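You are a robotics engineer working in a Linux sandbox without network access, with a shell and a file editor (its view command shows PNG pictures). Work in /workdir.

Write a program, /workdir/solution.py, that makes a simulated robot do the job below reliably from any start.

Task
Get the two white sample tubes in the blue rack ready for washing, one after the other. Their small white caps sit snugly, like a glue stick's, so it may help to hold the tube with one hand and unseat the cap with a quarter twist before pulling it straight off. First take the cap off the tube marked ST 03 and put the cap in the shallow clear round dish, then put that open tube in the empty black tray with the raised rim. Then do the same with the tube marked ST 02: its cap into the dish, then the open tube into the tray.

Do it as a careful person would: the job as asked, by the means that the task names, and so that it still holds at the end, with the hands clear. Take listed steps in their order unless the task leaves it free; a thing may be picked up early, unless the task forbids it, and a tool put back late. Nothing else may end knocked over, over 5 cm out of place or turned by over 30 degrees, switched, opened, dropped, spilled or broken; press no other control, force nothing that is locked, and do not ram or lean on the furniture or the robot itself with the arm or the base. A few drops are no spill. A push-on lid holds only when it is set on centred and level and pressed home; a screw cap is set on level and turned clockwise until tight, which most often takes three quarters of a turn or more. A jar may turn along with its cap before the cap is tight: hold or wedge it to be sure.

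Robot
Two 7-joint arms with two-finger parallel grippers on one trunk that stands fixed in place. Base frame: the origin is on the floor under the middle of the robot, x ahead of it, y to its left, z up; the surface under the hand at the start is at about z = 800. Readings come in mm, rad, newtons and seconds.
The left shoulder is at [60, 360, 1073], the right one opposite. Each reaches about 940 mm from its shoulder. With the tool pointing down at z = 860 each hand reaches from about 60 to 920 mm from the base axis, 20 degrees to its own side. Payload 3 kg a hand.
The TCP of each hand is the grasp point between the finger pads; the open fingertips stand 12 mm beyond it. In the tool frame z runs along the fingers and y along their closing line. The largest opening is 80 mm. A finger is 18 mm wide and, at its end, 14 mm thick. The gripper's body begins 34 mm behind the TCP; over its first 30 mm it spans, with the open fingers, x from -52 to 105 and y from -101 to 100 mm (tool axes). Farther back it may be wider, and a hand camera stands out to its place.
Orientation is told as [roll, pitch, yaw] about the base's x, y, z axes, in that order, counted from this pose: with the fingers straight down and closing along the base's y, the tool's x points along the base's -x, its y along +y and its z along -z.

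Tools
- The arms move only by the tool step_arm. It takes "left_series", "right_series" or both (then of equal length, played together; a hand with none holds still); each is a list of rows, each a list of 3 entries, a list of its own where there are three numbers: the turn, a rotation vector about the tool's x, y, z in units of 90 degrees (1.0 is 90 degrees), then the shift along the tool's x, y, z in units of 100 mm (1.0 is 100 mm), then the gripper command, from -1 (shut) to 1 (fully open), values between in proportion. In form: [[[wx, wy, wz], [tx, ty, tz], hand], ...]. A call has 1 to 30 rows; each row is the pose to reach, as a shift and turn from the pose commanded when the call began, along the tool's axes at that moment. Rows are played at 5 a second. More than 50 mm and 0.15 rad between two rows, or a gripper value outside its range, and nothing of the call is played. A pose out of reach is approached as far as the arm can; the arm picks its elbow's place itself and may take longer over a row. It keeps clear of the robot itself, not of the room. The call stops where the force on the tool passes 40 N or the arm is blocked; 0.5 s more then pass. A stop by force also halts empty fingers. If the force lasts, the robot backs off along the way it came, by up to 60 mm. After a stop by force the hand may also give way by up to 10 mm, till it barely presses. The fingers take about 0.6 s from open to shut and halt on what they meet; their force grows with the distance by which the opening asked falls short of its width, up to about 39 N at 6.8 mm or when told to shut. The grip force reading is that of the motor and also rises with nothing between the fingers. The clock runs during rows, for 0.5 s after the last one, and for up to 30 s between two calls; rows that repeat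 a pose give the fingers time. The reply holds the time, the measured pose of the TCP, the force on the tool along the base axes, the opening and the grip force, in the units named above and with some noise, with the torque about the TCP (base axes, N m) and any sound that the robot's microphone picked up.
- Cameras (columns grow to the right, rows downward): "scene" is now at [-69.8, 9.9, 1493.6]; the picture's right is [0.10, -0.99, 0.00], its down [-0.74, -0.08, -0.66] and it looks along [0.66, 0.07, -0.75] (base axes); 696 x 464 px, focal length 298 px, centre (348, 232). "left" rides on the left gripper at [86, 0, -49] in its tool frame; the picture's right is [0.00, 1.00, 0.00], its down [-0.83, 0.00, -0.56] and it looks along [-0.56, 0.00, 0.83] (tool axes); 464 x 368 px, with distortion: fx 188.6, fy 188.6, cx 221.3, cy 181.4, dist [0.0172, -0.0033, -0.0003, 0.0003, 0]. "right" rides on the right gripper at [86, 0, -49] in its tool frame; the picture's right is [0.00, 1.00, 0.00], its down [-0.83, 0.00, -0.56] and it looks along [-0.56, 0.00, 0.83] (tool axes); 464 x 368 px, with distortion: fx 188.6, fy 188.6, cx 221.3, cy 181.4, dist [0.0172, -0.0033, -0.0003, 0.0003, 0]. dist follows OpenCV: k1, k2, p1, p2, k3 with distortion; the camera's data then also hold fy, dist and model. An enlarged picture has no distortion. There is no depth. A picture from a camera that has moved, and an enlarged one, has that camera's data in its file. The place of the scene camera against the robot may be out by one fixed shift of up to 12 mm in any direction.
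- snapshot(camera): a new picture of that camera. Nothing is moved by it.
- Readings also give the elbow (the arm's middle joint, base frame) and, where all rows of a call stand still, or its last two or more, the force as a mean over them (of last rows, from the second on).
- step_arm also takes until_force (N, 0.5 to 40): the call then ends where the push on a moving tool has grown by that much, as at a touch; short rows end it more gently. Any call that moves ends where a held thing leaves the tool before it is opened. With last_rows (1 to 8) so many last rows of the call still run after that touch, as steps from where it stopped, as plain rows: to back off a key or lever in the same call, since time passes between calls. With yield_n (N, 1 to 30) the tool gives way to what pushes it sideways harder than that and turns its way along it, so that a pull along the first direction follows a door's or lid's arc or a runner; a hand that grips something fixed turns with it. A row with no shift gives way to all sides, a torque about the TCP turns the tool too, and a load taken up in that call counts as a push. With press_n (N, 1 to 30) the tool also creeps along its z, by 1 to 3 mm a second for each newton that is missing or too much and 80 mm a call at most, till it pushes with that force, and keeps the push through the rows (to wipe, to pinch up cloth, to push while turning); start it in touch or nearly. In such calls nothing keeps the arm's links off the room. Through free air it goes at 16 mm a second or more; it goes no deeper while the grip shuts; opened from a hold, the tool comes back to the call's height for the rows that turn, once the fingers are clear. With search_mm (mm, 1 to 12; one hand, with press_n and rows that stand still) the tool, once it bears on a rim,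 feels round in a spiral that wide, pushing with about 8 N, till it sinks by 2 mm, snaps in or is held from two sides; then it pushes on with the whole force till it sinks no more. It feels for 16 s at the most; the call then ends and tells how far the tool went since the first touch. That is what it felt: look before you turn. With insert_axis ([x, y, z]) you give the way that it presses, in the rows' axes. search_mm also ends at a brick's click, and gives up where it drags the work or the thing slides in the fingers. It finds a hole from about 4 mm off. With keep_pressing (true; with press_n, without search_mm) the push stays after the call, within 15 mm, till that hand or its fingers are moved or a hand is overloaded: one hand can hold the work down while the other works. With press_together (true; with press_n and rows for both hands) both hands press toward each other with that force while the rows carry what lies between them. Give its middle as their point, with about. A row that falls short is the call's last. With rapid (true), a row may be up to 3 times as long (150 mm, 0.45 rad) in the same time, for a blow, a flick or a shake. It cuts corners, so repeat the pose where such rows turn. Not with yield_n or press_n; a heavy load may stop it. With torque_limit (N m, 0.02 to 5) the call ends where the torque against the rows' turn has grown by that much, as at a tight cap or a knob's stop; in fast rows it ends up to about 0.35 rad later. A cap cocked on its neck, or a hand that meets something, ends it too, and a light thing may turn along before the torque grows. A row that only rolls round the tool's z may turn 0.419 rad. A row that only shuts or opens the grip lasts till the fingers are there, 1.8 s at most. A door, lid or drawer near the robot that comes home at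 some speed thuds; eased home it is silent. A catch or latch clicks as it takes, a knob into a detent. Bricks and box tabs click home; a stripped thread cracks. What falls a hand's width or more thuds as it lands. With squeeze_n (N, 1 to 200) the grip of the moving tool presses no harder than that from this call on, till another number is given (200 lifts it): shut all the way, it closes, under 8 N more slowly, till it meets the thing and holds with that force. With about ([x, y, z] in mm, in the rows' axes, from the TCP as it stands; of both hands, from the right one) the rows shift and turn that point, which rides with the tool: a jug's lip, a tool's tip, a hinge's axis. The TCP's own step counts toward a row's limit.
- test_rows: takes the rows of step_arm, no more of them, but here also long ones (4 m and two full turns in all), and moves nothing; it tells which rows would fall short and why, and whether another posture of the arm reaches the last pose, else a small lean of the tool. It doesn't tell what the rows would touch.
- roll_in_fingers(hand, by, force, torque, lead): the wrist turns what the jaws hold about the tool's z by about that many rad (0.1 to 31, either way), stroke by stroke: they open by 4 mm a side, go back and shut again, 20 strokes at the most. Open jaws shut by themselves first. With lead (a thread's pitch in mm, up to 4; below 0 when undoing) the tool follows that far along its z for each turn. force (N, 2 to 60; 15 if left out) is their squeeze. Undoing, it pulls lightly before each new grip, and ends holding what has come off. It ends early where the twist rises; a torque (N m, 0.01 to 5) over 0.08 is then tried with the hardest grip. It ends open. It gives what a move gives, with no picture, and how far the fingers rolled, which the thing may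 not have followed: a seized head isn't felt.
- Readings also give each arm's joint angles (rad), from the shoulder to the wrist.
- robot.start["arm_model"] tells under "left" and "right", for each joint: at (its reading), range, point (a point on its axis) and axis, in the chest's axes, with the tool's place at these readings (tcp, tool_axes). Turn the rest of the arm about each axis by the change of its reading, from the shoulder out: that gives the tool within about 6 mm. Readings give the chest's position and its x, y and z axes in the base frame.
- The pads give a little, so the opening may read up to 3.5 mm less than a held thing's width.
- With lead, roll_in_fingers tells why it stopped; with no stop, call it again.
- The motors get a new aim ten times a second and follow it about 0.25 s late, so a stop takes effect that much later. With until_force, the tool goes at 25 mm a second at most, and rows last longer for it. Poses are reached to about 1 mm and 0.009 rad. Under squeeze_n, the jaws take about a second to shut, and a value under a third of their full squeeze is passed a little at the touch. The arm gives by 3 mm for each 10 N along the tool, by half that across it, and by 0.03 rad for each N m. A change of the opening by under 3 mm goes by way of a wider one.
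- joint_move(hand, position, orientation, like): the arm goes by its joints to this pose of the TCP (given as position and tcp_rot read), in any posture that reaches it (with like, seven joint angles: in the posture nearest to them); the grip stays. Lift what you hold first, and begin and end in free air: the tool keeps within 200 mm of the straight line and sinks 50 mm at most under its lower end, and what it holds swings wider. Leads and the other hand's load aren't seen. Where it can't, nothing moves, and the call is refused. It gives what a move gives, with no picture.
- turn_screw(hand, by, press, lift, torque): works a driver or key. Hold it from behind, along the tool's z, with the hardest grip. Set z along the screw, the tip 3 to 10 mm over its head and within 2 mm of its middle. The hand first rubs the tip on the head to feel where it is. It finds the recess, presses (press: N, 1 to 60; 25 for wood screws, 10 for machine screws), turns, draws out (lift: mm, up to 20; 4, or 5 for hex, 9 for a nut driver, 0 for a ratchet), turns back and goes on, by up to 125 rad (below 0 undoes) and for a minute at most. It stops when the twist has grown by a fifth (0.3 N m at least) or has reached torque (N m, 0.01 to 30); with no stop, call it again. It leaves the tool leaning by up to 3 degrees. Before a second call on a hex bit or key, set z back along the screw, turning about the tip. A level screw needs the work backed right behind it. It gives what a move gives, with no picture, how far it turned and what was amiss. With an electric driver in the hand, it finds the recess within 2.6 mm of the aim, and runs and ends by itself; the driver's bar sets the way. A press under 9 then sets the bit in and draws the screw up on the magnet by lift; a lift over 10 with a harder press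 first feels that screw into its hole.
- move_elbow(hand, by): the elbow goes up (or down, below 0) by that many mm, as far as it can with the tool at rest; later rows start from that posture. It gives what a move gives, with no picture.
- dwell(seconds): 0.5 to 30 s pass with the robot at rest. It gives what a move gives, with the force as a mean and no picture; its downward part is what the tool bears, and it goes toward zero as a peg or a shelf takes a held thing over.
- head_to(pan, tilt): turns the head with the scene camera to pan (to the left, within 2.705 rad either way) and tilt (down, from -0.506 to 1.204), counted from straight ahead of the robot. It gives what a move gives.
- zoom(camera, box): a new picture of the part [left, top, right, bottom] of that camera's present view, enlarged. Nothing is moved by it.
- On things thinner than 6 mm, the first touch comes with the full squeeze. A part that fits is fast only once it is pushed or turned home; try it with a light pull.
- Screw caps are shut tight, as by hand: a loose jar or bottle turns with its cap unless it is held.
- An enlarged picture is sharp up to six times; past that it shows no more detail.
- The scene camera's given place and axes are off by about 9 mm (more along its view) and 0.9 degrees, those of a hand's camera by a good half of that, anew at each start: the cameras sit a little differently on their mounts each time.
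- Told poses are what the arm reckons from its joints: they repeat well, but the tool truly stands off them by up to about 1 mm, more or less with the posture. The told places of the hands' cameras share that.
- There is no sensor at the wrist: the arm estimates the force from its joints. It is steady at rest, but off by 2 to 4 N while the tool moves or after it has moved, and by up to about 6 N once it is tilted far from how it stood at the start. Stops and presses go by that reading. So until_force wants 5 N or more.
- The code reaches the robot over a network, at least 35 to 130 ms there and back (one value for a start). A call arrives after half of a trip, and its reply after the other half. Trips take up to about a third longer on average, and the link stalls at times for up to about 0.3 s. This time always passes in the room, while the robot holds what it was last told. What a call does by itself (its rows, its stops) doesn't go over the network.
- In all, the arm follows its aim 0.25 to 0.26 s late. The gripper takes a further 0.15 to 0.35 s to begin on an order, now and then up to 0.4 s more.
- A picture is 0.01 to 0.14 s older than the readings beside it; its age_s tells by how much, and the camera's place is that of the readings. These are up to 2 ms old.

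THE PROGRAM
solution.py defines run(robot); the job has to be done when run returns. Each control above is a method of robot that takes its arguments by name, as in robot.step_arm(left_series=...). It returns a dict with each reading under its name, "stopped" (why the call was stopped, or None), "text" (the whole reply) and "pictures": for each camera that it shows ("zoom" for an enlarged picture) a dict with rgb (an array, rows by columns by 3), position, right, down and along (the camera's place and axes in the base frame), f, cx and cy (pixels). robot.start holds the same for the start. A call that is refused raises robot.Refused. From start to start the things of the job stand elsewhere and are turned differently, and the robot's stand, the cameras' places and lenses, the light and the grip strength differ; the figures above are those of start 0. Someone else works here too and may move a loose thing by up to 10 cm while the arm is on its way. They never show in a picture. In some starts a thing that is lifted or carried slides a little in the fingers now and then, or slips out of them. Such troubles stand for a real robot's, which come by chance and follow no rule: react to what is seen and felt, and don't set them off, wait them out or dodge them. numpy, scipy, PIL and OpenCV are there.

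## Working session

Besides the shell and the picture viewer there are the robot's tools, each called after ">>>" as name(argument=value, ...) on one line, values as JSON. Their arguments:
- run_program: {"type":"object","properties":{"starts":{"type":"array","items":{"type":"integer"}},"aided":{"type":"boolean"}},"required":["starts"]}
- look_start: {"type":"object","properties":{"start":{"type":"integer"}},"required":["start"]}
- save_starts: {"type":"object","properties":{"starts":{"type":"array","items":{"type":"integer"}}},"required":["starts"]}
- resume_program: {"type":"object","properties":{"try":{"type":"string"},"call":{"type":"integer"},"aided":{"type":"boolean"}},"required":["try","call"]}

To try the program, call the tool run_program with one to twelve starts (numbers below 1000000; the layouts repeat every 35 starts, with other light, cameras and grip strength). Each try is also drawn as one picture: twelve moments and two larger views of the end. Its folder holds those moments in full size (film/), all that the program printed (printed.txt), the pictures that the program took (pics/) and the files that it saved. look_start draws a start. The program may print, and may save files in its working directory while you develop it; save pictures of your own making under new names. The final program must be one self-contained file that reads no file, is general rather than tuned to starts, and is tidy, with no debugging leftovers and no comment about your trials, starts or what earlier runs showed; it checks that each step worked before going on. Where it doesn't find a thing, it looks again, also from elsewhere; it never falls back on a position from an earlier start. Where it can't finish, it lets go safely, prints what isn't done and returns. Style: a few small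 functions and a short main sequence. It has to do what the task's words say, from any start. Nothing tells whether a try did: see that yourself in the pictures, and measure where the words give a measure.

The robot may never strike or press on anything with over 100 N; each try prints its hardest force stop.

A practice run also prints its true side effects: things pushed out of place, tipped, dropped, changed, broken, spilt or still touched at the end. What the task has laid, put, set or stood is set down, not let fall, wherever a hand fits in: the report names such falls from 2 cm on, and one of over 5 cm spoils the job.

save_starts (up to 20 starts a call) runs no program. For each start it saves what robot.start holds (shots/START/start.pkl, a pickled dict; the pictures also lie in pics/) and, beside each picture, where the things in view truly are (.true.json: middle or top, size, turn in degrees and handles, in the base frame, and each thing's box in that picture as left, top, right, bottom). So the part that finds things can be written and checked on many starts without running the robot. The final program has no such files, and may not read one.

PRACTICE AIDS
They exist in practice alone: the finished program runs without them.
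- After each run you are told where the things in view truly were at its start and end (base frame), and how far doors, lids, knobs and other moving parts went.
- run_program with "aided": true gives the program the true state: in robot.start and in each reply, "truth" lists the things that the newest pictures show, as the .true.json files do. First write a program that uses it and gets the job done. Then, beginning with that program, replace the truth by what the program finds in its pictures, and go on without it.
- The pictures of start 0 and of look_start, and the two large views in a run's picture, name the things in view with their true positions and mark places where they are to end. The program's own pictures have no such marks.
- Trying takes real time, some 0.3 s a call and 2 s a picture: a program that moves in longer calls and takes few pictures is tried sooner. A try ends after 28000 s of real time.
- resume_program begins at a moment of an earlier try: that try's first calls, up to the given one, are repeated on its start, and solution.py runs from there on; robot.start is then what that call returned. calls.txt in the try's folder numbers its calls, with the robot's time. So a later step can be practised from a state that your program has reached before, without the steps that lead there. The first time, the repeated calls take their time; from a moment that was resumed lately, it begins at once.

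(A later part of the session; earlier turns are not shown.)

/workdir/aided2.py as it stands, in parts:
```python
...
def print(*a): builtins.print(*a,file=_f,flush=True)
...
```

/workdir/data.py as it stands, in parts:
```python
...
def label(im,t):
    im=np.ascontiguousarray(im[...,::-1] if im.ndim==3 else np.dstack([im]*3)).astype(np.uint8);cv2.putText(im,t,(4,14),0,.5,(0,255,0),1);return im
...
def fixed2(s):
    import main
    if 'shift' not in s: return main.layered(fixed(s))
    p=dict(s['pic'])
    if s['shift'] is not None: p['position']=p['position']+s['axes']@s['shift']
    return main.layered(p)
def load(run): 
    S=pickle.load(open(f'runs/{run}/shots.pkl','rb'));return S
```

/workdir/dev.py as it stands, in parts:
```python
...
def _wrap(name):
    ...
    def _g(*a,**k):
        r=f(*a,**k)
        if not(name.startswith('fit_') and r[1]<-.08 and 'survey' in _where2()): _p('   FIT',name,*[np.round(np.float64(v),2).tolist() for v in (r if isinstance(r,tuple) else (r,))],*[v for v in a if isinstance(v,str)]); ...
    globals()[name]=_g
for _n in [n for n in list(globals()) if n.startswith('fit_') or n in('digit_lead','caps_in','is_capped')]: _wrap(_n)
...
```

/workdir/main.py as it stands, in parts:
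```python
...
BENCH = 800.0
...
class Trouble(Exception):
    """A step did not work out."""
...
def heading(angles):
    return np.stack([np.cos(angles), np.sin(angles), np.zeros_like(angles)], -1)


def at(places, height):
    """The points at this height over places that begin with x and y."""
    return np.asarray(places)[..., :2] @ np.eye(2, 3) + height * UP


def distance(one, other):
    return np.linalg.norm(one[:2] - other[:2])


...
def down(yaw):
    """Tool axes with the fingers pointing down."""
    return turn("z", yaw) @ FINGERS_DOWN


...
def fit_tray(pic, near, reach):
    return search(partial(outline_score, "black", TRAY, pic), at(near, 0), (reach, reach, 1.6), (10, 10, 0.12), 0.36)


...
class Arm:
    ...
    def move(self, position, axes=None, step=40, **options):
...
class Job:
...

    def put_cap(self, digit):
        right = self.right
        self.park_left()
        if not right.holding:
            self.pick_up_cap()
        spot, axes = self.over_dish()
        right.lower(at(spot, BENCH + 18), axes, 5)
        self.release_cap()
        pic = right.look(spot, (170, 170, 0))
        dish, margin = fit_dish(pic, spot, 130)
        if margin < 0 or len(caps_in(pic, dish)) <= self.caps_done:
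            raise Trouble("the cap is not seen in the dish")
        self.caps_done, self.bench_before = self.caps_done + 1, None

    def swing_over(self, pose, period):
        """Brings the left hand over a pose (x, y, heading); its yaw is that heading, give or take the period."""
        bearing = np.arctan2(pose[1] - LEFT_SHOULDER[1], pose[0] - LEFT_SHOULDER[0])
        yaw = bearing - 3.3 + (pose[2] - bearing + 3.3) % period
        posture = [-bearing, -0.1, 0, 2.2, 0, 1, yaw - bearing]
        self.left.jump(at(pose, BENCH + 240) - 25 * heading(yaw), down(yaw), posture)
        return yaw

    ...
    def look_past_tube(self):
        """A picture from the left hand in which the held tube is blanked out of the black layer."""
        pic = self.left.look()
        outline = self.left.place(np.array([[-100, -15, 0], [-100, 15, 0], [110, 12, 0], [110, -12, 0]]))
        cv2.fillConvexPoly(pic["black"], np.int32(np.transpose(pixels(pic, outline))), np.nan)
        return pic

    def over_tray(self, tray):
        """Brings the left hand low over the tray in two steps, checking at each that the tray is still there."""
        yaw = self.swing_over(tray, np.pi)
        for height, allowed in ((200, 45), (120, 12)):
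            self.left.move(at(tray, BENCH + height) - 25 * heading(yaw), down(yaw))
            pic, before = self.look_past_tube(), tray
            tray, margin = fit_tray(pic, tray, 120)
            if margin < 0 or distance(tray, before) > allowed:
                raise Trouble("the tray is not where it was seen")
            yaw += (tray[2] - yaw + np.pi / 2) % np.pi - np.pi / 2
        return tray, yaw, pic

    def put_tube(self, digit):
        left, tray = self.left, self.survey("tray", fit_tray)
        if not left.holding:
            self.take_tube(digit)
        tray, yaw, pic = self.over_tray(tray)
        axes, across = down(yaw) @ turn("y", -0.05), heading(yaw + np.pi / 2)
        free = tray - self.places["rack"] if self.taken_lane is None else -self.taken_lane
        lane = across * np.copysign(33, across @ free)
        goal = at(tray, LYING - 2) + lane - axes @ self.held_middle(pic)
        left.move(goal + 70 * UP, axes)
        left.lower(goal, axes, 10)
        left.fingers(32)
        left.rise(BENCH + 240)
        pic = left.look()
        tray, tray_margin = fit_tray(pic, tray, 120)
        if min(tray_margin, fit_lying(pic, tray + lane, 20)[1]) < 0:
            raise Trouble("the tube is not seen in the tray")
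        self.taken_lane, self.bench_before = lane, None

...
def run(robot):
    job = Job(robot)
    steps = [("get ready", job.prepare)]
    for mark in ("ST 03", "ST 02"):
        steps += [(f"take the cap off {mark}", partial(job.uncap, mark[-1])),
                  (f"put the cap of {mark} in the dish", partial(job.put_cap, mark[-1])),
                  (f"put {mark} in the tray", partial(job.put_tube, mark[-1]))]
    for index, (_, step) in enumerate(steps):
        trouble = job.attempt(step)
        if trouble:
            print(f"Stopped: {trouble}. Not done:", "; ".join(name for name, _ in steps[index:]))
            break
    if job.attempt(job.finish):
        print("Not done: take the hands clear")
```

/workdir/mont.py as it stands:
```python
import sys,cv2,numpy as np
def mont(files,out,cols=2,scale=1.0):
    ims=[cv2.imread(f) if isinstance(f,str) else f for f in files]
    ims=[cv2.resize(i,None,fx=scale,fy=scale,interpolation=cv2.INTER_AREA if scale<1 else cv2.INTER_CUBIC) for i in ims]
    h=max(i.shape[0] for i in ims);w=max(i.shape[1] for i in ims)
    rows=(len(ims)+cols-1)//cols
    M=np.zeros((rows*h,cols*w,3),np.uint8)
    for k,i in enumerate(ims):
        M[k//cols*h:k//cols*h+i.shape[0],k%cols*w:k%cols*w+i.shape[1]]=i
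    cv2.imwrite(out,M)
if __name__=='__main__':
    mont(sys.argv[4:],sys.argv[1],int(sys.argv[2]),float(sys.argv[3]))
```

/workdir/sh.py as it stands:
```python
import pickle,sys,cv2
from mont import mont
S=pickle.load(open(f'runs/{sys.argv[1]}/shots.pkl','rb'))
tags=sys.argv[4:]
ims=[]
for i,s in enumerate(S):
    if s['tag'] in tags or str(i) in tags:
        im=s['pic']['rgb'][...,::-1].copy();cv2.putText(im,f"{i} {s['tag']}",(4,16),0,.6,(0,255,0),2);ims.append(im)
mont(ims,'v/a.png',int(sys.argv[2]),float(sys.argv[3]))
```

```bash
cd /workdir && cat runs/020_start36/printed.txt; cut -c1-200 runs/020_start36/log.txt | head -30; python sh.py 020_start36 4 0.7 0 1 2 3; grep -n "def calibrate" -A12 runs/019_start35/solution.py 2>/dev/null; ls runs/019_start35
```

```text
#1 PIC 0 left prepare/calibrate tube[734,-164,903]/-105/0 dish[629,-284,807]/113/0 tube[734,-98,903]/-80/0 cap[734,-164,995]/-105/0 cap[734,-98,995]/-80/0 rack[730,-65,819]/-90/0 tray[509,359,812]/-11
   CAL left [ 1.375 -1.75  -1.375]
#3 PIC 1 right prepare/calibrate tube[734,-164,903]/-105/0 dish[629,-284,807]/113/0 tube[734,-98,903]/-80/0 cap[734,-164,995]/-105/0 cap[734,-98,995]/-80/0 rack[730,-65,819]/-90/0 tray[509,359,812]/-1
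   CAL right [  8.375  -1.    -10.875]
#5 2.2 right survey/overview/park  [479.7, -399.7, 1220.2] F [0.5, 1.3, -1.0] w 79.9 0.0 
       tube[734,-164,903]/-105/0 dish[629,-284,807]/113/0 tube[734,-98,903]/-80/0 cap[734,-98,995]/-80/0 cap[734,-164,995]/-105/0 tray[509,359,812]/-111/0
#6 5.5 left park/park_left/jump joint_move [470.6, 400.1, 1180.1] F [0.8, -1.3, -0.7] w 79.9 0.2 
       tube[734,-164,903]/-105/0 dish[629,-284,807]/113/0 tube[734,-98,903]/-80/0 tray[509,359,812]/-111/0 cap[734,-164,995]/-105/0
#7 6.7 right prepare/survey/overview head_to [479.9, -399.6, 1220.0] F [0.7, 0.8, -1.0] w 79.9 0.1 
       tube[734,-164,903]/-105/0 dish[629,-284,807]/113/0 tube[734,-98,903]/-80/0 tray[509,359,812]/-111/0 cap[734,-164,995]/-105/0
#8 PIC 2 scene prepare/survey/overview tube[734,-164,903]/-105/0 dish[629,-284,807]/113/0 tube[734,-98,903]/-80/0 tray[509,359,812]/-111/0 cap[734,-164,995]/-105/0
#9 PIC 3 scene prepare/survey tube[734,-164,903]/-105/0 dish[629,-284,807]/113/0 tube[734,-98,903]/-80/0 tray[509,359,812]/-111/0 cap[734,-164,995]/-105/0
#11 PIC 4 scene prepare/survey tube[734,-164,903]/-105/0 dish[629,-284,807]/113/0 tube[734,-98,903]/-80/0 tray[509,359,812]/-111/0 cap[734,-164,995]/-105/0
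#13 PIC 5 scene prepare/survey tube[734,-164,903]/-105/0 dish[629,-284,807]/113/0 tube[734,-98,903]/-80/0 tray[509,359,812]/-111/0 cap[734,-164,995]/-105/0
#15 PIC 6 scene prepare/survey tube[734,-164,903]/-105/0 dish[629,-284,807]/113/0 tube[734,-98,903]/-80/0 tray[509,359,812]/-111/0 cap[734,-164,995]/-105/0
#17 PIC 7 scene prepare/survey tube[734,-164,903]/-105/0 dish[629,-284,807]/113/0 tube[734,-98,903]/-80/0 tray[509,359,812]/-111/0 cap[734,-164,995]/-105/0
#19 PIC 8 scene prepare/survey tube[734,-164,903]/-105/0 dish[629,-284,807]/113/0 tube[734,-98,903]/-80/0 tray[509,359,812]/-111/0 cap[734,-164,995]/-105/0
   FIT fit_dish [624.06, -270.31, 814.0] 0.44
#21 PIC 9 scene prepare/survey tube[734,-164,903]/-105/0 dish[629,-284,807]/113/0 tube[734,-98,903]/-80/0 tray[509,359,812]/-111/0 cap[734,-164,995]/-105/0
#23 PIC 10 scene prepare/survey tube[734,-164,903]/-105/0 dish[629,-284,807]/113/0 tube[734,-98,903]/-80/0 tray[509,359,812]/-111/0 cap[734,-164,995]/-105/0
CRASH Traceback (most recent call last):
  File "solution.py", line 714, in run
    try: _run(_Proxy(robot));_p('END')
         ~~~~^^^^^^^^^^^^^^^
  File "solution.py", line 660, in run
    trouble = job.attempt(step)
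  File "solution.py", line 646, in attempt
    return step(*args)
  File "solution.py", line 427, in prepare
    self.survey("dish", fit_dish, enlarge=True)
293:    def calibrate(self):
294-        """Finds where the hand's camera truly sits from where it sees the finger pads."""
295-        pic = photo(self.robot, self.name, self.position, (30, 65, 25))
296-        self.camera_shift, quality = search(partial(pad_score, pic, self), np.zeros(3), (14, 14, 14), (2, 2, 2))
297-        if quality < SEEN:
298-            raise Trouble(f"the {self.name} camera does not see its fingers")
299-
300-
301-# ---------------------------------------------------------------- the job
302-
303-class Job:
304-    def __init__(self, robot):
305-        self.robot, self.left, self.right = robot, Arm(robot, "left"), Arm(robot, "right")
calls.txt
film
film.png
log.txt
pics
printed.txt
shots.pkl
solution.py
```

View /workdir/v/a.png

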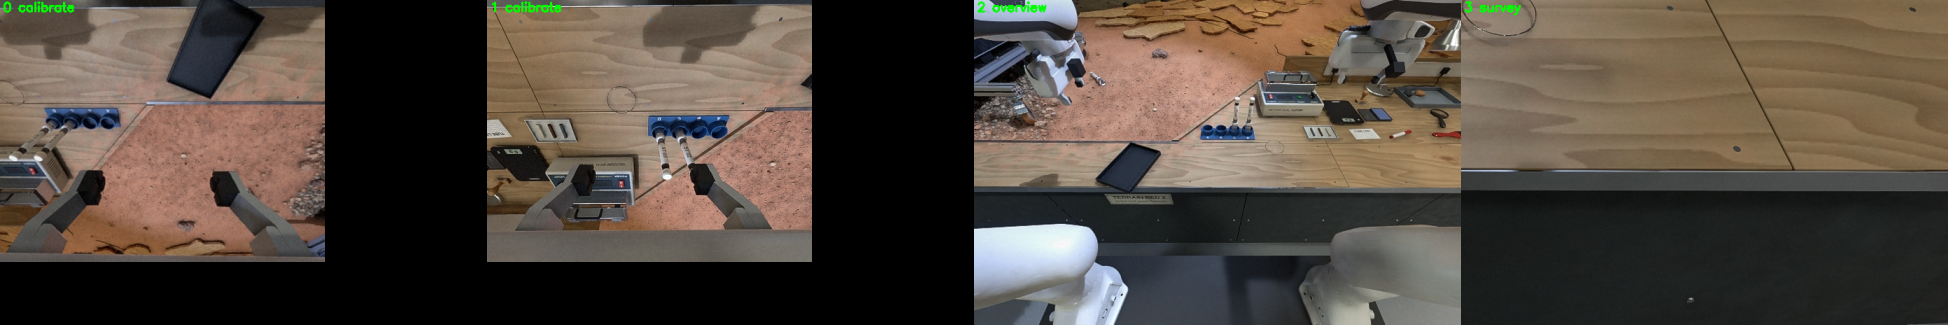

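```bash
cd /workdir && tail -12 runs/020_start36/log.txt
```

```text
    return step(*args)
  File "solution.py", line 427, in prepare
    self.survey("dish", fit_dish, enlarge=True)
    ~~~~~~~~~~~^^^^^^^^^^^^^^^^^^^^^^^^^^^^^^^^
  File "solution.py", line 418, in survey
    place, margin = max(fits, key=lambda found: found[1])
                    ~~~^^^^^^^^^^^^^^^^^^^^^^^^^^^^^^^^^^
  File "solution.py", line 418, in <lambda>
    place, margin = max(fits, key=lambda found: found[1])
                                                ~~~~~^^^
TypeError: 'NoneType' object is not subscriptable
```

```bash
cd /workdir && python - <<'E'
s=open('dev.py').read()
s=s.replace("if isinstance(v,str)]);return r","if isinstance(v,str)])\n        return r")
open('dev.py','w').write(s)
E
cat main.py dev.py > solution.py
cat > sm.py <<'E'
import sys,glob,re
for d in sorted(glob.glob(f'runs/{sys.argv[1]}*'),key=lambda d:int(d.split('start')[1])):
    L=open(d+'/log.txt').read().split('\n');last='';print('==',d,open(d+'/printed.txt').read().strip()[:200])
    for i,l in enumerate(L):
        if l.startswith('#'): last=l.split()[0]
        if l.startswith('TROUBLE'): print('  ',last,l[:150])
        elif l.startswith('CRASH'): print('\n'.join(L[-8:]))
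        elif 'heard' in l and 'thud' in l: print('  ',l[:200])
        elif 'STOP' in l: print('  ',re.sub(r'STOP.*','STOP',l)[:170])
    n=sum(' dwell ' in l for l in L)
    if n: print('   dwells',n)
E
```

```text
(no output)
```

>>> run_program(starts=[36,40], aided=true)

```text
start 36: the program ran to its end; ended at 161 s after 137 calls; force stops 0; side effects: none; picture: runs/021_start36/film.png
truly, at the start (base frame, mm): sample tube middle [734.0, -164.0, 903.0], turned -105.0 degrees; petri dish middle [629.0, -284.0, 807.0], turned 113.0 degrees; black tube tray top [509.0, 359.0, 802.0], turned -111.0 degrees; sample tube middle [734.0, -98.0, 903.0], turned -80.0 degrees; tube cap middle [734.0, -164.0, 995.0], turned -105.0 degrees; tube cap middle [734.0, -98.0, 995.0], turned -80.0 degrees; blue tube rack middle [730.0, -65.0, 819.0], turned -90.0 degrees; black tube tray middle [509.0, 359.0, 812.0], turned -111.0 degrees; crust crumb middle [719.0, 287.0, 804.0], turned -37.0 degrees
truly, at the end (base frame, mm): sample tube middle [471.0, 390.0, 829.0], turned 2.0 degrees; petri dish middle [629.0, -284.0, 807.0], turned 113.0 degrees; black tube tray top [508.0, 357.0, 802.0], turned -111.0 degrees; sample tube middle [740.0, -102.0, 903.0], turned -80.0 degrees; black tube tray middle [508.0, 357.0, 812.0], turned -111.0 degrees; tube cap middle [618.0, -282.0, 812.0], turned -135.0 degrees
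truly, parts that move: tester power switch turns from 0 (shut) to 18 (open) degrees: -0 at the start, -0 to -0 on the way, -0 at the end; green test button slides from 0 (shut) to 4 (open) mm: -0 at the start, -0 to -0 on the way, -0 at the end; tester lid turns from 0 (shut) to 100 (open) degrees: -0 at the start, -0 to -0 on the way, -0 at the end; vent valve turns from 0 (shut) to 90 (open) degrees: 0 at the start, 0 to 0 on the way, 0 at the end
Stopped: the tray is not where it was seen. Not done: put ST 03 in the tray; take the cap off ST 02; put the cap of ST 02 in the dish; put ST 02 in the tray

start 40: the program ran to its end; ended at 241 s after 200 calls; force stops 0; side effects: none; picture: runs/021_start40/film.png
truly, at the start (base frame, mm): sample tube middle [684.0, -214.0, 903.0], turned -105.0 degrees; petri dish middle [693.0, -343.0, 807.0], turned -116.0 degrees; black tube tray top [498.0, -14.0, 802.0], turned 9.0 degrees; sample tube middle [684.0, -148.0, 903.0], turned -80.0 degrees; tube cap middle [684.0, -214.0, 995.0], turned -105.0 degrees; tube cap middle [684.0, -148.0, 995.0], turned -80.0 degrees; black tube tray middle [498.0, -14.0, 812.0], turned 9.0 degrees; grey rock core middle [695.0, -551.0, 809.0], turned -90.0 degrees; tester power switch middle [886.0, -353.0, 891.0], turned to -0.0 degrees (shut 0.0, open 18.0); brown rock core middle [695.0, -591.0, 809.0], turned -90.0 degrees; blue tube rack middle [680.0, -115.0, 819.0], turned -90.0 degrees; white core tray middle [695.0, -590.0, 806.0], turned -90.0 degrees
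truly, at the end (base frame, mm): sample tube middle [464.0, -20.0, 817.0], turned 10.0 degrees; petri dish middle [692.0, -343.0, 807.0], turned -117.0 degrees; black tube tray top [498.0, -14.0, 802.0], turned 9.0 degrees; sample tube middle [531.0, -7.0, 817.0], turned 7.0 degrees
truly, parts that move: tester power switch turns from 0 (shut) to 18 (open) degrees: -0 at the start, -0 to -0 on the way, -0 at the end; green test button slides from 0 (shut) to 4 (open) mm: -0 at the start, -0 to -0 on the way, -0 at the end; tester lid turns from 0 (shut) to 100 (open) degrees: -0 at the start, -0 to -0 on the way, -0 at the end; vent valve turns from 0 (shut) to 90 (open) degrees: 0 at the start, 0 to 0 on the way, 0 at the end
```

```bash
cd /workdir && python sm.py 021; grep -v '^       ' runs/021_start36/log.txt | sed -n '/put_tube/,$p' | cut -c1-150 | grep -v "^#.*\(find_tube\|park\)" | head -60
```

```text
== runs/021_start36 Stopped: the tray is not where it was seen. Not done: put ST 03 in the tray; take the cap off ST 02; put the cap of ST 02 in the dish; put ST 02 in the tray
   #108 TROUBLE the tray is not where it was seen
   #115 TROUBLE the tray is not where it was seen
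   #122 TROUBLE the tray is not where it was seen
   #129 TROUBLE the tray is not where it was seen
   #133 156.9 left finish/lower  [470.5, 400.1, 837.2] F [0.7, 0.8, -0.5] w 17.0 24.0 STOP
== runs/021_start40 
   #109 121.5 left put_tube/lower  [463.2, -10.0, 822.6] F [1.2, 0.8, 0.4] w 17.1 30.9 STOP
   #196 234.6 left put_tube/lower  [529.8, 7.1, 819.5] F [-0.4, 0.3, -0.1] w 16.8 31.1 STOP
#83 84.1 right put_tube/survey/overview head_to [479.4, -400.3, 1219.6] F [1.8, 0.8, 0.8] w 30.6 0.1 
#84 PIC 22 scene put_tube/survey/overview tube[738,-166,903]/-103/0 dish[629,-284,807]/113/0 tube[740,-102,903]/-80/0 tray[509,359,812]/-111/0 cap[618
   FIT fit_tray [508.75, 376.88, -0.38] 0.39
   FIT fit_tray [546.25, 362.5, -0.36] -0.0
#85 86.3 right put_tube/take_tube/overview head_to [479.4, -400.3, 1219.6] F [1.5, 0.8, 0.8] w 30.6 0.0 
#86 PIC 23 scene put_tube/take_tube/overview tube[738,-166,903]/-103/0 dish[629,-284,807]/113/0 tube[740,-102,903]/-80/0 tray[509,359,812]/-111/0 cap[
   FIT fit_rack [735.25, -55.75, -1.55] 0.11
   FIT fit_standing [741.5, 60.73, 905.75] -0.21
   FIT fit_standing [745.67, -34.01, 899.0] -0.17
   FIT fit_standing [739.33, -103.24, 902.75] 0.31
   FIT fit_standing [733.5, -166.23, 903.25] 0.26
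   FIT digit_lead 0.02 3
   FIT digit_lead -0.3 3
   FIT digit_lead 0.27 3
   FIT digit_lead 0.25 3
   FIT fit_standing [733.75, -166.23, 903.75] 0.29
   FIT fit_standing [733.75, -166.23, 904.0] 0.35
   FIT digit_lead 0.25 3
#100 99.1 left put_tube/take_tube/grip_tube  [730.6, -166.9, 912.6] F [-0.6, 0.5, 1.0] w 50.0 0.0 
#101 101.0 left take_tube/grip_tube/fingers  [731.0, -166.3, 912.4] F [-0.1, 0.7, 1.0] w 17.7 24.1 
#102 102.8 left put_tube/take_tube  [730.7, -167.0, 992.1] F [-0.9, 0.6, -1.2] w 17.7 24.4 
#103 PIC 28 left put_tube/take_tube tube[738,-168,983]/-103/0 dish[629,-284,807]/113/0 tube[740,-102,903]/-80/0 cap[740,-102,995]/-80/0 rack[734,-69,8
   FIT fit_held [-7.75, 0.0, 1.5] 0.54
#104 104.4 left put_tube/take_tube/leave_rack  [610.3, -166.7, 1012.7] F [-0.7, 1.3, 1.1] w 17.7 24.4 
#105 106.0 left put_tube/take_tube/leave_rack  [564.8, 2.9, 1009.7] F [-1.1, -0.1, -1.5] w 17.7 24.6 
#106 109.4 left over_tray/swing_over/jump joint_move [485.5, 386.6, 1039.5] F [2.0, 0.9, -0.9] w 17.7 24.3 
#107 110.1 left put_tube/over_tray  [485.7, 385.9, 1001.0] F [0.0, -1.4, -0.7] w 17.7 24.2 
#108 PIC 29 left put_tube/over_tray/look_past_tube tube[495,382,994]/68/90 dish[629,-284,807]/113/0 tube[740,-102,903]/-80/0 tray[509,359,812]/-111/0 
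   FIT fit_tray [545.62, 387.5, 1.25] -0.06
TROUBLE the tray is not where it was seen
#111 114.5 right put_tube/survey/overview head_to [479.3, -400.3, 1219.7] F [-0.2, 0.2, -0.7] w 30.6 0.1 
#112 PIC 30 scene put_tube/survey/overview tube[471,390,1173]/4/90 dish[629,-284,807]/113/0 tube[740,-102,903]/-80/0 tray[509,359,812]/-111/0 cap[618,
   FIT fit_tray [508.75, 376.88, -0.38] 0.39
   FIT fit_tray [691.25, -70.0, -1.57] -0.08
   FIT fit_tray [542.5, 363.75, -0.38] 0.01
#113 118.3 left over_tray/swing_over/jump joint_move [485.1, 386.7, 1040.2] F [0.2, 0.1, -1.3] w 17.3 23.9 
#114 119.3 left put_tube/over_tray  [485.5, 385.1, 1000.2] F [-0.3, 0.7, -1.2] w 17.3 23.5 
#115 PIC 31 left put_tube/over_tray/look_past_tube tube[495,382,992]/68/90 dish[629,-284,807]/113/0 tube[740,-102,903]/-80/0 tray[509,359,812]/-111/0 
   FIT fit_tray [547.5, 386.88, 1.24] -0.05
TROUBLE the tray is not where it was seen
#118 123.7 right put_tube/survey/overview head_to [479.3, -400.3, 1219.7] F [-0.1, 0.2, 0.6] w 30.6 0.1 
#119 PIC 32 scene put_tube/survey/overview tube[471,390,1172]/3/87 dish[629,-284,807]/113/0 tube[740,-102,903]/-80/0 tray[509,359,812]/-111/0 cap[618,
   FIT fit_tray [490.0, 257.5, -0.0] -0.08
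   FIT fit_tray [508.75, 377.5, -0.38] 0.39
   FIT fit_tray [691.25, -70.0, -1.57] -0.08
   FIT fit_tray [543.12, 363.75, -0.37] 0.0
#120 127.5 left over_tray/swing_over/jump joint_move [485.3, 387.0, 1040.0] F [0.9, 0.6, 0.5] w 17.0 23.8 
#121 128.5 left put_tube/over_tray  [485.7, 386.6, 999.9] F [1.3, -0.3, -0.7] w 17.0 23.9 
#122 PIC 33 left put_tube/over_tray/look_past_tube tube[495,383,992]/67/87 dish[629,-284,807]/113/0 tube[740,-102,903]/-80/0 tray[509,359,812]/-111/0 
   FIT fit_tray [545.62, 386.88, 1.24] -0.05
TROUBLE the tray is not where it was seen
#125 133.1 right put_tube/survey/overview head_to [479.3, -400.3, 1219.7] F [1.1, 0.4, 0.3] w 30.6 0.1 
#126 PIC 34 scene put_tube/survey/overview tube[471,390,1172]/3/87 dish[629,-284,807]/113/0 tube[740,-102,903]/-80/0 tray[509,359,812]/-111/0 cap[618,
   FIT fit_tray [508.75, 376.88, -0.38] 0.4
   FIT fit_tray [691.25, -70.62, -1.57] -0.08
   FIT fit_tray [542.5, 363.75, -0.37] 0.01
#127 136.9 left over_tray/swing_over/jump joint_move [485.5, 386.1, 1040.2] F [0.0, 0.8, -1.6] w 17.0 24.6 
#128 137.9 left put_tube/over_tray  [485.4, 386.3, 999.7] F [-0.2, 1.1, -1.0] w 17.0 23.7 
#129 PIC 35 left put_tube/over_tray/look_past_tube tube[495,382,992]/67/87 dish[629,-284,807]/113/0 tube[740,-102,903]/-80/0 tray[509,359,812]/-111/0 
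   FIT fit_tray [546.25, 387.5, 1.24] -0.06
```

```bash
cd /workdir && cat > t14.py <<'E'
from data import *
import main
S=load('021_start36')
ims=[]
for i in (22,29):
    p=fixed2(S[i]);ims.append(label(p['rgb'],str(i)));b=p['black'];ims.append(label(np.clip((b+7)*55,0,255),'black'))
mont(ims,'v/a.png',2,1)
E
python t14.py
```

```text
(no output)
```

View /workdir/v/a.png

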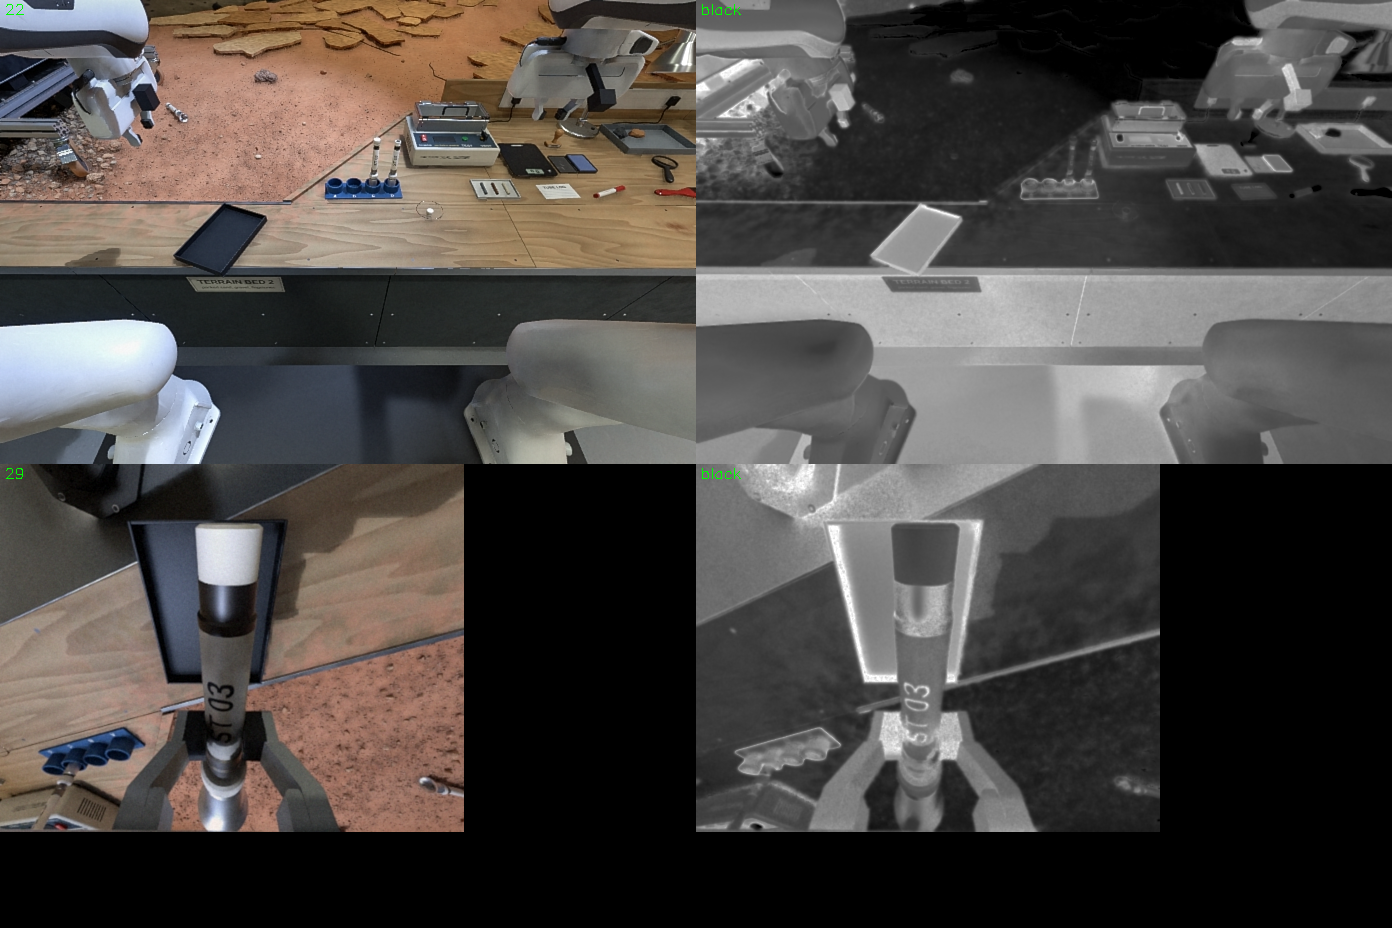

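```bash
cd /workdir && python - <<'E'
s=open('main.py').read()
a=s.index("    def over_tray(");b=s.index("    def put_tube(")
s=s[:a]+'''    def over_tray(self, tray):
        """Centres the left hand low over the tray, from where the held tube hides little of its outline."""
        yaw = self.swing_over(tray, np.pi)
        for _ in range(3):
            self.left.move(at(tray, BENCH + 120) - 25 * heading(yaw), down(yaw), step=25)
            pic, aim = self.look_past_tube(), tray
            tray, margin = fit_tray(pic, aim, 120)
            if margin < 0 or distance(tray, aim) > 45:
                break
            yaw += (tray[2] - yaw + np.pi / 2) % np.pi - np.pi / 2
            if distance(tray, aim) < 15:
                return tray, yaw, pic
        raise Trouble("the tray is not where it was seen")

'''+s[b:]
s=s.replace("def put_cap(self, digit):","def put_cap(self):").replace("partial(job.put_cap, mark[-1])","job.put_cap")
open('main.py','w').write(s)
E
cat main.py dev.py > solution.py
```

```text
(no output)
```

>>> run_program(starts=[36,37,38,39,41,42,43,44], aided=true)

```text
start 36: the program ran to its end; ended at 122 s after 100 calls; force stops 0; side effects: none; picture: runs/022_start36/film.png
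truly, at the start (base frame, mm): sample tube middle [734.0, -164.0, 903.0], turned -105.0 degrees; petri dish middle [629.0, -284.0, 807.0], turned 113.0 degrees; black tube tray top [509.0, 359.0, 802.0], turned -111.0 degrees; sample tube middle [734.0, -98.0, 903.0], turned -80.0 degrees; tube cap middle [734.0, -164.0, 995.0], turned -105.0 degrees; tube cap middle [734.0, -98.0, 995.0], turned -80.0 degrees; blue tube rack middle [730.0, -65.0, 819.0], turned -90.0 degrees; black tube tray middle [509.0, 359.0, 812.0], turned -111.0 degrees; crust crumb middle [719.0, 287.0, 804.0], turned -37.0 degrees
truly, at the end (base frame, mm): sample tube middle [754.0, -170.0, 903.0], turned -100.0 degrees; petri dish middle [629.0, -284.0, 807.0], turned 113.0 degrees; black tube tray top [509.0, 359.0, 802.0], turned -111.0 degrees; sample tube middle [747.0, -105.0, 903.0], turned -77.0 degrees; black tube tray middle [509.0, 359.0, 812.0], turned -111.0 degrees; tube cap middle [754.0, -170.0, 995.0], turned 61.0 degrees
truly, parts that move: tester power switch turns from 0 (shut) to 18 (open) degrees: -0 at the start, -0 to -0 on the way, -0 at the end; green test button slides from 0 (shut) to 4 (open) mm: -0 at the start, -0 to -0 on the way, -0 at the end
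Stopped: the right hand does not reach its place. Not done: take the cap off ST 03; put the cap of ST 03 in the dish; put ST 03 in the tray; take the cap off ST 02; put the cap of ST 02 in the dish; put ST 02 in the tray

start 37: the program ran to its end; ended at 233 s after 197 calls; force stops 0; side effects: none; picture: runs/022_start37/film.png
truly, at the start (base frame, mm): sample tube middle [734.0, -164.0, 903.0], turned -105.0 degrees; petri dish middle [498.0, -226.0, 807.0], turned 131.0 degrees; black tube tray top [530.0, 60.0, 802.0], turned 153.0 degrees; sample tube middle [734.0, -98.0, 903.0], turned -80.0 degrees; tube cap middle [734.0, -164.0, 995.0], turned -105.0 degrees; tube cap middle [734.0, -98.0, 995.0], turned -80.0 degrees; black tube tray middle [530.0, 60.0, 812.0], turned 153.0 degrees
truly, at the end (base frame, mm): sample tube middle [501.0, 75.0, 817.0], turned -27.0 degrees; petri dish middle [498.0, -226.0, 807.0], turned 131.0 degrees; black tube tray top [530.0, 60.0, 802.0], turned 153.0 degrees; sample tube middle [559.0, 45.0, 817.0], turned -28.0 degrees; tube cap middle [489.0, -222.0, 812.0], turned -134.0 degrees; tube cap middle [515.0, -222.0, 812.0], turned -92.0 degrees
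truly, parts that move: tester power switch turns from 0 (shut) to 18 (open) degrees: -0 at the start, -0 to -0 on the way, -0 at the end; green test button slides from 0 (shut) to 4 (open) mm: -0 at the start, -0 to -0 on the way, -0 at the end; tester lid turns from 0 (shut) to 100 (open) degrees: -0 at the start, -0 to -0 on the way, -0 at the end

start 38: the program ran to its end; ended at 230 s after 196 calls; force stops 0; side effects: none; picture: runs/022_start38/film.png
truly, at the start (base frame, mm): sample tube middle [634.0, -164.0, 903.0], turned -105.0 degrees; petri dish middle [445.0, -443.0, 807.0], turned 46.0 degrees; black tube tray top [439.0, 408.0, 802.0], turned 161.0 degrees; sample tube middle [634.0, -98.0, 903.0], turned -80.0 degrees; tube cap middle [634.0, -164.0, 995.0], turned -105.0 degrees; tube cap middle [634.0, -98.0, 995.0], turned -80.0 degrees; crust crumb middle [605.0, 259.0, 804.0], turned -71.0 degrees; crust crumb middle [619.0, 287.0, 804.0], turned -37.0 degrees; blue tube rack middle [630.0, -65.0, 819.0], turned -90.0 degrees; crust crumb middle [684.0, 298.0, 804.0], turned 28.0 degrees; tester power switch middle [836.0, -303.0, 891.0], turned to -0.0 degrees (shut 0.0, open 18.0); crust crumb middle [654.0, 371.0, 804.0], turned 0.0 degrees; black tube tray middle [439.0, 408.0, 812.0], turned 161.0 degrees; crust crumb middle [657.0, 415.0, 804.0], turned -38.0 degrees; grey rock core middle [645.0, -501.0, 809.0], turned -90.0 degrees
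truly, at the end (base frame, mm): sample tube middle [409.0, 416.0, 817.0], turned -17.0 degrees; petri dish middle [445.0, -443.0, 807.0], turned 46.0 degrees; black tube tray top [439.0, 408.0, 802.0], turned 161.0 degrees; sample tube middle [473.0, 395.0, 817.0], turned -20.0 degrees; black tube tray middle [439.0, 408.0, 812.0], turned 161.0 degrees; tube cap middle [459.0, -439.0, 812.0], turned -90.0 degrees; tube cap middle [432.0, -441.0, 812.0], turned -137.0 degrees; crust crumb middle [654.0, 371.0, 804.0], turned 0.0 degrees; crust crumb middle [619.0, 287.0, 804.0], turned -37.0 degrees; crust crumb middle [657.0, 415.0, 804.0], turned -38.0 degrees; crust crumb middle [605.0, 259.0, 804.0], turned -71.0 degrees; crust crumb middle [694.0, 454.0, 803.0], turned -38.0 degrees; crust crumb middle [684.0, 298.0, 804.0], turned 28.0 degrees; crust crumb middle [664.0, 262.0, 803.0], turned 82.0 degrees
truly, parts that move: tester power switch turns from 0 (shut) to 18 (open) degrees: -0 at the start, -0 to -0 on the way, -0 at the end; green test button slides from 0 (shut) to 4 (open) mm: -0 at the start, -0 to -0 on the way, -0 at the end; tester lid turns from 0 (shut) to 100 (open) degrees: -0 at the start, -0 to -0 on the way, -0 at the end; vent valve turns from 0 (shut) to 90 (open) degrees: 0 at the start, 0 to 0 on the way, 0 at the end

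start 39: the program ran to its end; ended at 216 s after 193 calls; force stops 0; side effects: none; picture: runs/022_start39/film.png
truly, at the start (base frame, mm): sample tube middle [634.0, -164.0, 903.0], turned -105.0 degrees; petri dish middle [363.0, -413.0, 807.0], turned -27.0 degrees; black tube tray top [391.0, 301.0, 802.0], turned 7.0 degrees; sample tube middle [634.0, -98.0, 903.0], turned -80.0 degrees; tube cap middle [634.0, -164.0, 995.0], turned -105.0 degrees; tube cap middle [634.0, -98.0, 995.0], turned -80.0 degrees; crust crumb middle [605.0, 259.0, 804.0], turned -71.0 degrees; crust crumb middle [619.0, 287.0, 804.0], turned -37.0 degrees; crust crumb middle [684.0, 298.0, 804.0], turned 28.0 degrees; crust crumb middle [654.0, 371.0, 804.0], turned 0.0 degrees; crust crumb middle [657.0, 415.0, 804.0], turned -38.0 degrees; black tube tray middle [391.0, 301.0, 812.0], turned 7.0 degrees; blue tube rack middle [630.0, -65.0, 819.0], turned -90.0 degrees; flat pebble middle [829.0, 339.0, 808.0], turned -107.0 degrees
truly, at the end (base frame, mm): sample tube middle [363.0, 296.0, 817.0], turned 8.0 degrees; petri dish middle [363.0, -413.0, 807.0], turned -27.0 degrees; black tube tray top [391.0, 301.0, 802.0], turned 7.0 degrees; sample tube middle [426.0, 306.0, 817.0], turned 5.0 degrees; black tube tray middle [391.0, 301.0, 812.0], turned 7.0 degrees; tube cap middle [378.0, -410.0, 812.0], turned -93.0 degrees; crust crumb middle [654.0, 371.0, 804.0], turned 0.0 degrees; crust crumb middle [619.0, 287.0, 804.0], turned -37.0 degrees; crust crumb middle [657.0, 415.0, 804.0], turned -38.0 degrees; tube cap middle [353.0, -411.0, 812.0], turned -135.0 degrees; crust crumb middle [605.0, 259.0, 804.0], turned -71.0 degrees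; crust crumb middle [684.0, 298.0, 804.0], turned 28.0 degrees; crust crumb middle [664.0, 262.0, 803.0], turned 82.0 degrees
truly, parts that move: tester power switch turns from 0 (shut) to 18 (open) degrees: -0 at the start, -0 to -0 on the way, -0 at the end; green test button slides from 0 (shut) to 4 (open) mm: -0 at the start, -0 to -0 on the way, -0 at the end; tester lid turns from 0 (shut) to 100 (open) degrees: -0 at the start, -0 to -0 on the way, -0 at the end; vent valve turns from 0 (shut) to 90 (open) degrees: 0 at the start, 0 to 0 on the way, 0 at the end

start 41: the program ran to its end; ended at 223 s after 195 calls; force stops 0; side effects: none; picture: runs/022_start41/film.png
truly, at the start (base frame, mm): sample tube middle [684.0, -164.0, 903.0], turned -105.0 degrees; petri dish middle [698.0, -279.0, 807.0], turned 154.0 degrees; black tube tray top [528.0, 46.0, 802.0], turned -178.0 degrees; sample tube middle [684.0, -98.0, 903.0], turned -80.0 degrees; tube cap middle [684.0, -164.0, 995.0], turned -105.0 degrees; tube cap middle [684.0, -98.0, 995.0], turned -80.0 degrees; black tube tray middle [528.0, 46.0, 812.0], turned -178.0 degrees
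truly, at the end (base frame, mm): sample tube middle [493.0, 42.0, 817.0], turned 4.0 degrees; petri dish middle [698.0, -279.0, 807.0], turned 154.0 degrees; black tube tray top [528.0, 46.0, 802.0], turned -178.0 degrees; sample tube middle [558.0, 48.0, 817.0], turned 2.0 degrees; crust crumb middle [669.0, 287.0, 804.0], turned -37.0 degrees
truly, parts that move: tester power switch turns from 0 (shut) to 18 (open) degrees: -0 at the start, -0 to -0 on the way, -0 at the end; green test button slides from 0 (shut) to 4 (open) mm: -0 at the start, -0 to -0 on the way, -0 at the end; tester lid turns from 0 (shut) to 100 (open) degrees: -0 at the start, -0 to -0 on the way, -0 at the end; vent valve turns from 0 (shut) to 90 (open) degrees: 0 at the start, 0 to 0 on the way, 0 at the end

start 42: the program ran to its end; ended at 278 s after 232 calls; force stops 0; side effects: none; picture: runs/022_start42/film.png
truly, at the start (base frame, mm): sample tube middle [684.0, -164.0, 903.0], turned -105.0 degrees; petri dish middle [458.0, -186.0, 807.0], turned 21.0 degrees; black tube tray top [485.0, 113.0, 802.0], turned 0.0 degrees; sample tube middle [684.0, -98.0, 903.0], turned -80.0 degrees; tube cap middle [684.0, -164.0, 995.0], turned -105.0 degrees; tube cap middle [684.0, -98.0, 995.0], turned -80.0 degrees; black tube tray middle [485.0, 113.0, 812.0], turned 0.0 degrees; tester power switch middle [886.0, -303.0, 891.0], turned to -0.0 degrees (shut 0.0, open 18.0); grey rock core middle [695.0, -501.0, 809.0], turned -90.0 degrees; blue tube rack middle [680.0, -65.0, 819.0], turned -90.0 degrees; green test button middle [888.0, -460.0, 890.0], slid to -0.0 (shut 0.0, open 4.0); brown rock core middle [695.0, -541.0, 809.0], turned -90.0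 degrees; white core tray middle [695.0, -540.0, 806.0], turned -90.0 degrees
truly, at the end (base frame, mm): sample tube middle [448.0, 110.0, 817.0], turned 0.0 degrees; petri dish middle [458.0, -186.0, 807.0], turned 21.0 degrees; black tube tray top [485.0, 113.0, 802.0], turned 0.0 degrees; sample tube middle [522.0, 43.0, 831.0], turned -37.0 degrees
truly, parts that move: tester power switch turns from 0 (shut) to 18 (open) degrees: -0 at the start, -0 to -0 on the way, -0 at the end; green test button slides from 0 (shut) to 4 (open) mm: -0 at the start, -0 to -0 on the way, -0 at the end; tester lid turns from 0 (shut) to 100 (open) degrees: -0 at the start, -0 to -0 on the way, -0 at the end

start 43: the program ran to its end; ended at 230 s after 201 calls; force stops 0; side effects: none; picture: runs/022_start43/film.png
truly, at the start (base frame, mm): sample tube middle [684.0, -164.0, 903.0], turned -105.0 degrees; petri dish middle [508.0, -202.0, 807.0], turned 52.0 degrees; black tube tray top [480.0, 293.0, 802.0], turned -153.0 degrees; sample tube middle [684.0, -98.0, 903.0], turned -80.0 degrees; tube cap middle [684.0, -164.0, 995.0], turned -105.0 degrees; tube cap middle [684.0, -98.0, 995.0], turned -80.0 degrees
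truly, at the end (base frame, mm): sample tube middle [451.0, 276.0, 817.0], turned 26.0 degrees; petri dish middle [508.0, -202.0, 807.0], turned 52.0 degrees; black tube tray top [480.0, 293.0, 802.0], turned -153.0 degrees; sample tube middle [513.0, 304.0, 817.0], turned 25.0 degrees; black tube tray middle [480.0, 293.0, 812.0], turned -153.0 degrees; crust crumb middle [669.0, 287.0, 804.0], turned -37.0 degrees; crust crumb middle [655.0, 259.0, 804.0], turned -71.0 degrees; crust crumb middle [704.0, 371.0, 804.0], turned 0.0 degrees; crust crumb middle [707.0, 415.0, 804.0], turned -38.0 degrees
truly, parts that move: tester power switch turns from 0 (shut) to 18 (open) degrees: -0 at the start, -0 to -0 on the way, -0 at the end; green test button slides from 0 (shut) to 4 (open) mm: -0 at the start, -0 to -0 on the way, -0 at the end; tester lid turns from 0 (shut) to 100 (open) degrees: -0 at the start, -0 to -0 on the way, -0 at the end; vent valve turns from 0 (shut) to 90 (open) degrees: 0 at the start, 0 to 0 on the way, 0 at the end

start 44: the program ran to its end; ended at 224 s after 193 calls; force stops 0; side effects: none; picture: runs/022_start44/film.png
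truly, at the start (base frame, mm): sample tube middle [634.0, -164.0, 903.0], turned -105.0 degrees; petri dish middle [599.0, -325.0, 807.0], turned 36.0 degrees; black tube tray top [418.0, 160.0, 802.0], turned -94.0 degrees; sample tube middle [634.0, -98.0, 903.0], turned -80.0 degrees; tube cap middle [634.0, -164.0, 995.0], turned -105.0 degrees; tube cap middle [634.0, -98.0, 995.0], turned -80.0 degrees; crust crumb middle [605.0, 259.0, 804.0], turned -71.0 degrees; crust crumb middle [619.0, 287.0, 804.0], turned -37.0 degrees; crust crumb middle [684.0, 298.0, 804.0], turned 28.0 degrees; black tube tray middle [418.0, 160.0, 812.0], turned -94.0 degrees; blue tube rack middle [630.0, -65.0, 819.0], turned -90.0 degrees; crust crumb middle [654.0, 371.0, 804.0], turned 0.0 degrees; tester power switch middle [836.0, -303.0, 891.0], turned to -0.0 degrees (shut 0.0, open 18.0); crust crumb middle [657.0, 415.0, 804.0], turned -38.0 degrees; flat pebble middle [829.0, 339.0, 808.0], turned -107.0 degrees
truly, at the end (base frame, mm): sample tube middle [417.0, 189.0, 817.0], turned -92.0 degrees; petri dish middle [599.0, -325.0, 807.0], turned 36.0 degrees; black tube tray top [418.0, 160.0, 802.0], turned -94.0 degrees; sample tube middle [414.0, 124.0, 817.0], turned -95.0 degrees; tube cap middle [591.0, -322.0, 813.0], turned -136.0 degrees; tube cap middle [616.0, -324.0, 813.0], turned -85.0 degrees; black tube tray middle [418.0, 160.0, 812.0], turned -94.0 degrees
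truly, parts that move: tester power switch turns from 0 (shut) to 18 (open) degrees: -0 at the start, -0 to -0 on the way, -0 at the end; green test button slides from 0 (shut) to 4 (open) mm: -0 at the start, -0 to -0 on the way, -0 at the end; tester lid turns from 0 (shut) to 100 (open) degrees: -0 at the start, -0 to -0 on the way, -0 at the end; vent valve turns from 0 (shut) to 90 (open) degrees: 0 at the start, 0 to 0 on the way, 0 at the end
```

```bash
cd /workdir; python sm.py 022
```

```text
== runs/022_start36 Stopped: the right hand does not reach its place. Not done: take the cap off ST 03; put the cap of ST 03 in the dish; put ST 03 in the tray; take the cap off ST 02; put the cap of ST 02 in the dish; p
   #56 TROUBLE the cap does not come off
   #59 TROUBLE the right hand does not reach its place
   #93 TROUBLE the cap does not come off
   #96 TROUBLE the right hand does not reach its place
== runs/022_start37 
   #108 116.9 left put_tube/lower  [505.9, 85.0, 820.6] F [0.9, -1.1, 0.6] w 17.2 43.7 STOP
   #193 226.9 left put_tube/lower  [563.3, 56.6, 820.4] F [2.0, -1.6, -0.3] w 16.8 43.7 STOP
== runs/022_start38 
   #108 117.0 left put_tube/lower  [412.6, 424.8, 824.8] F [-1.5, -1.2, 0.5] w 17.1 27.8 STOP
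   #192 224.6 left put_tube/lower  [475.4, 403.0, 820.9] F [-0.4, -1.2, 0.0] w 17.1 27.3 STOP
== runs/022_start39 
   #106 109.2 left put_tube/lower  [360.7, 306.2, 824.4] F [-0.6, 0.5, 0.0] w 17.0 37.8 STOP
   #189 211.6 left put_tube/lower  [426.0, 315.4, 820.4] F [1.2, 0.6, 1.5] w 17.0 37.7 STOP
== runs/022_start41 
   #107 112.3 left put_tube/lower  [493.3, 51.4, 823.2] F [1.6, 0.6, 2.8] w 16.8 34.4 STOP
   #191 217.8 left put_tube/lower  [559.3, 56.7, 819.7] F [-0.6, -0.2, 1.3] w 16.8 34.2 STOP
== runs/022_start42 
   #56 TROUBLE the cap does not come off
   #59 TROUBLE the right hand does not reach its place
   #142 165.4 left put_tube/lower  [452.1, 119.7, 824.3] F [0.3, 0.3, -0.7] w 17.8 25.1 STOP
   #228 273.3 left put_tube/lower  [520.2, 107.8, 817.8] F [0.5, 1.4, 0.8] w 15.7 25.0 STOP
== runs/022_start43 
   #109 115.3 left put_tube/lower  [448.6, 285.0, 823.9] F [1.9, 0.1, 0.7] w 18.0 21.1 STOP
   #197 224.6 left put_tube/lower  [508.8, 311.6, 822.9] F [2.0, 1.4, 1.3] w 17.1 21.1 STOP
== runs/022_start44 
   #106 111.8 left put_tube/lower  [426.3, 189.4, 824.4] F [1.0, -0.1, -2.3] w 17.0 42.1 STOP
   #189 218.2 left put_tube/lower  [423.9, 125.3, 820.5] F [1.4, 0.3, -3.3] w 16.7 42.5 STOP
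```

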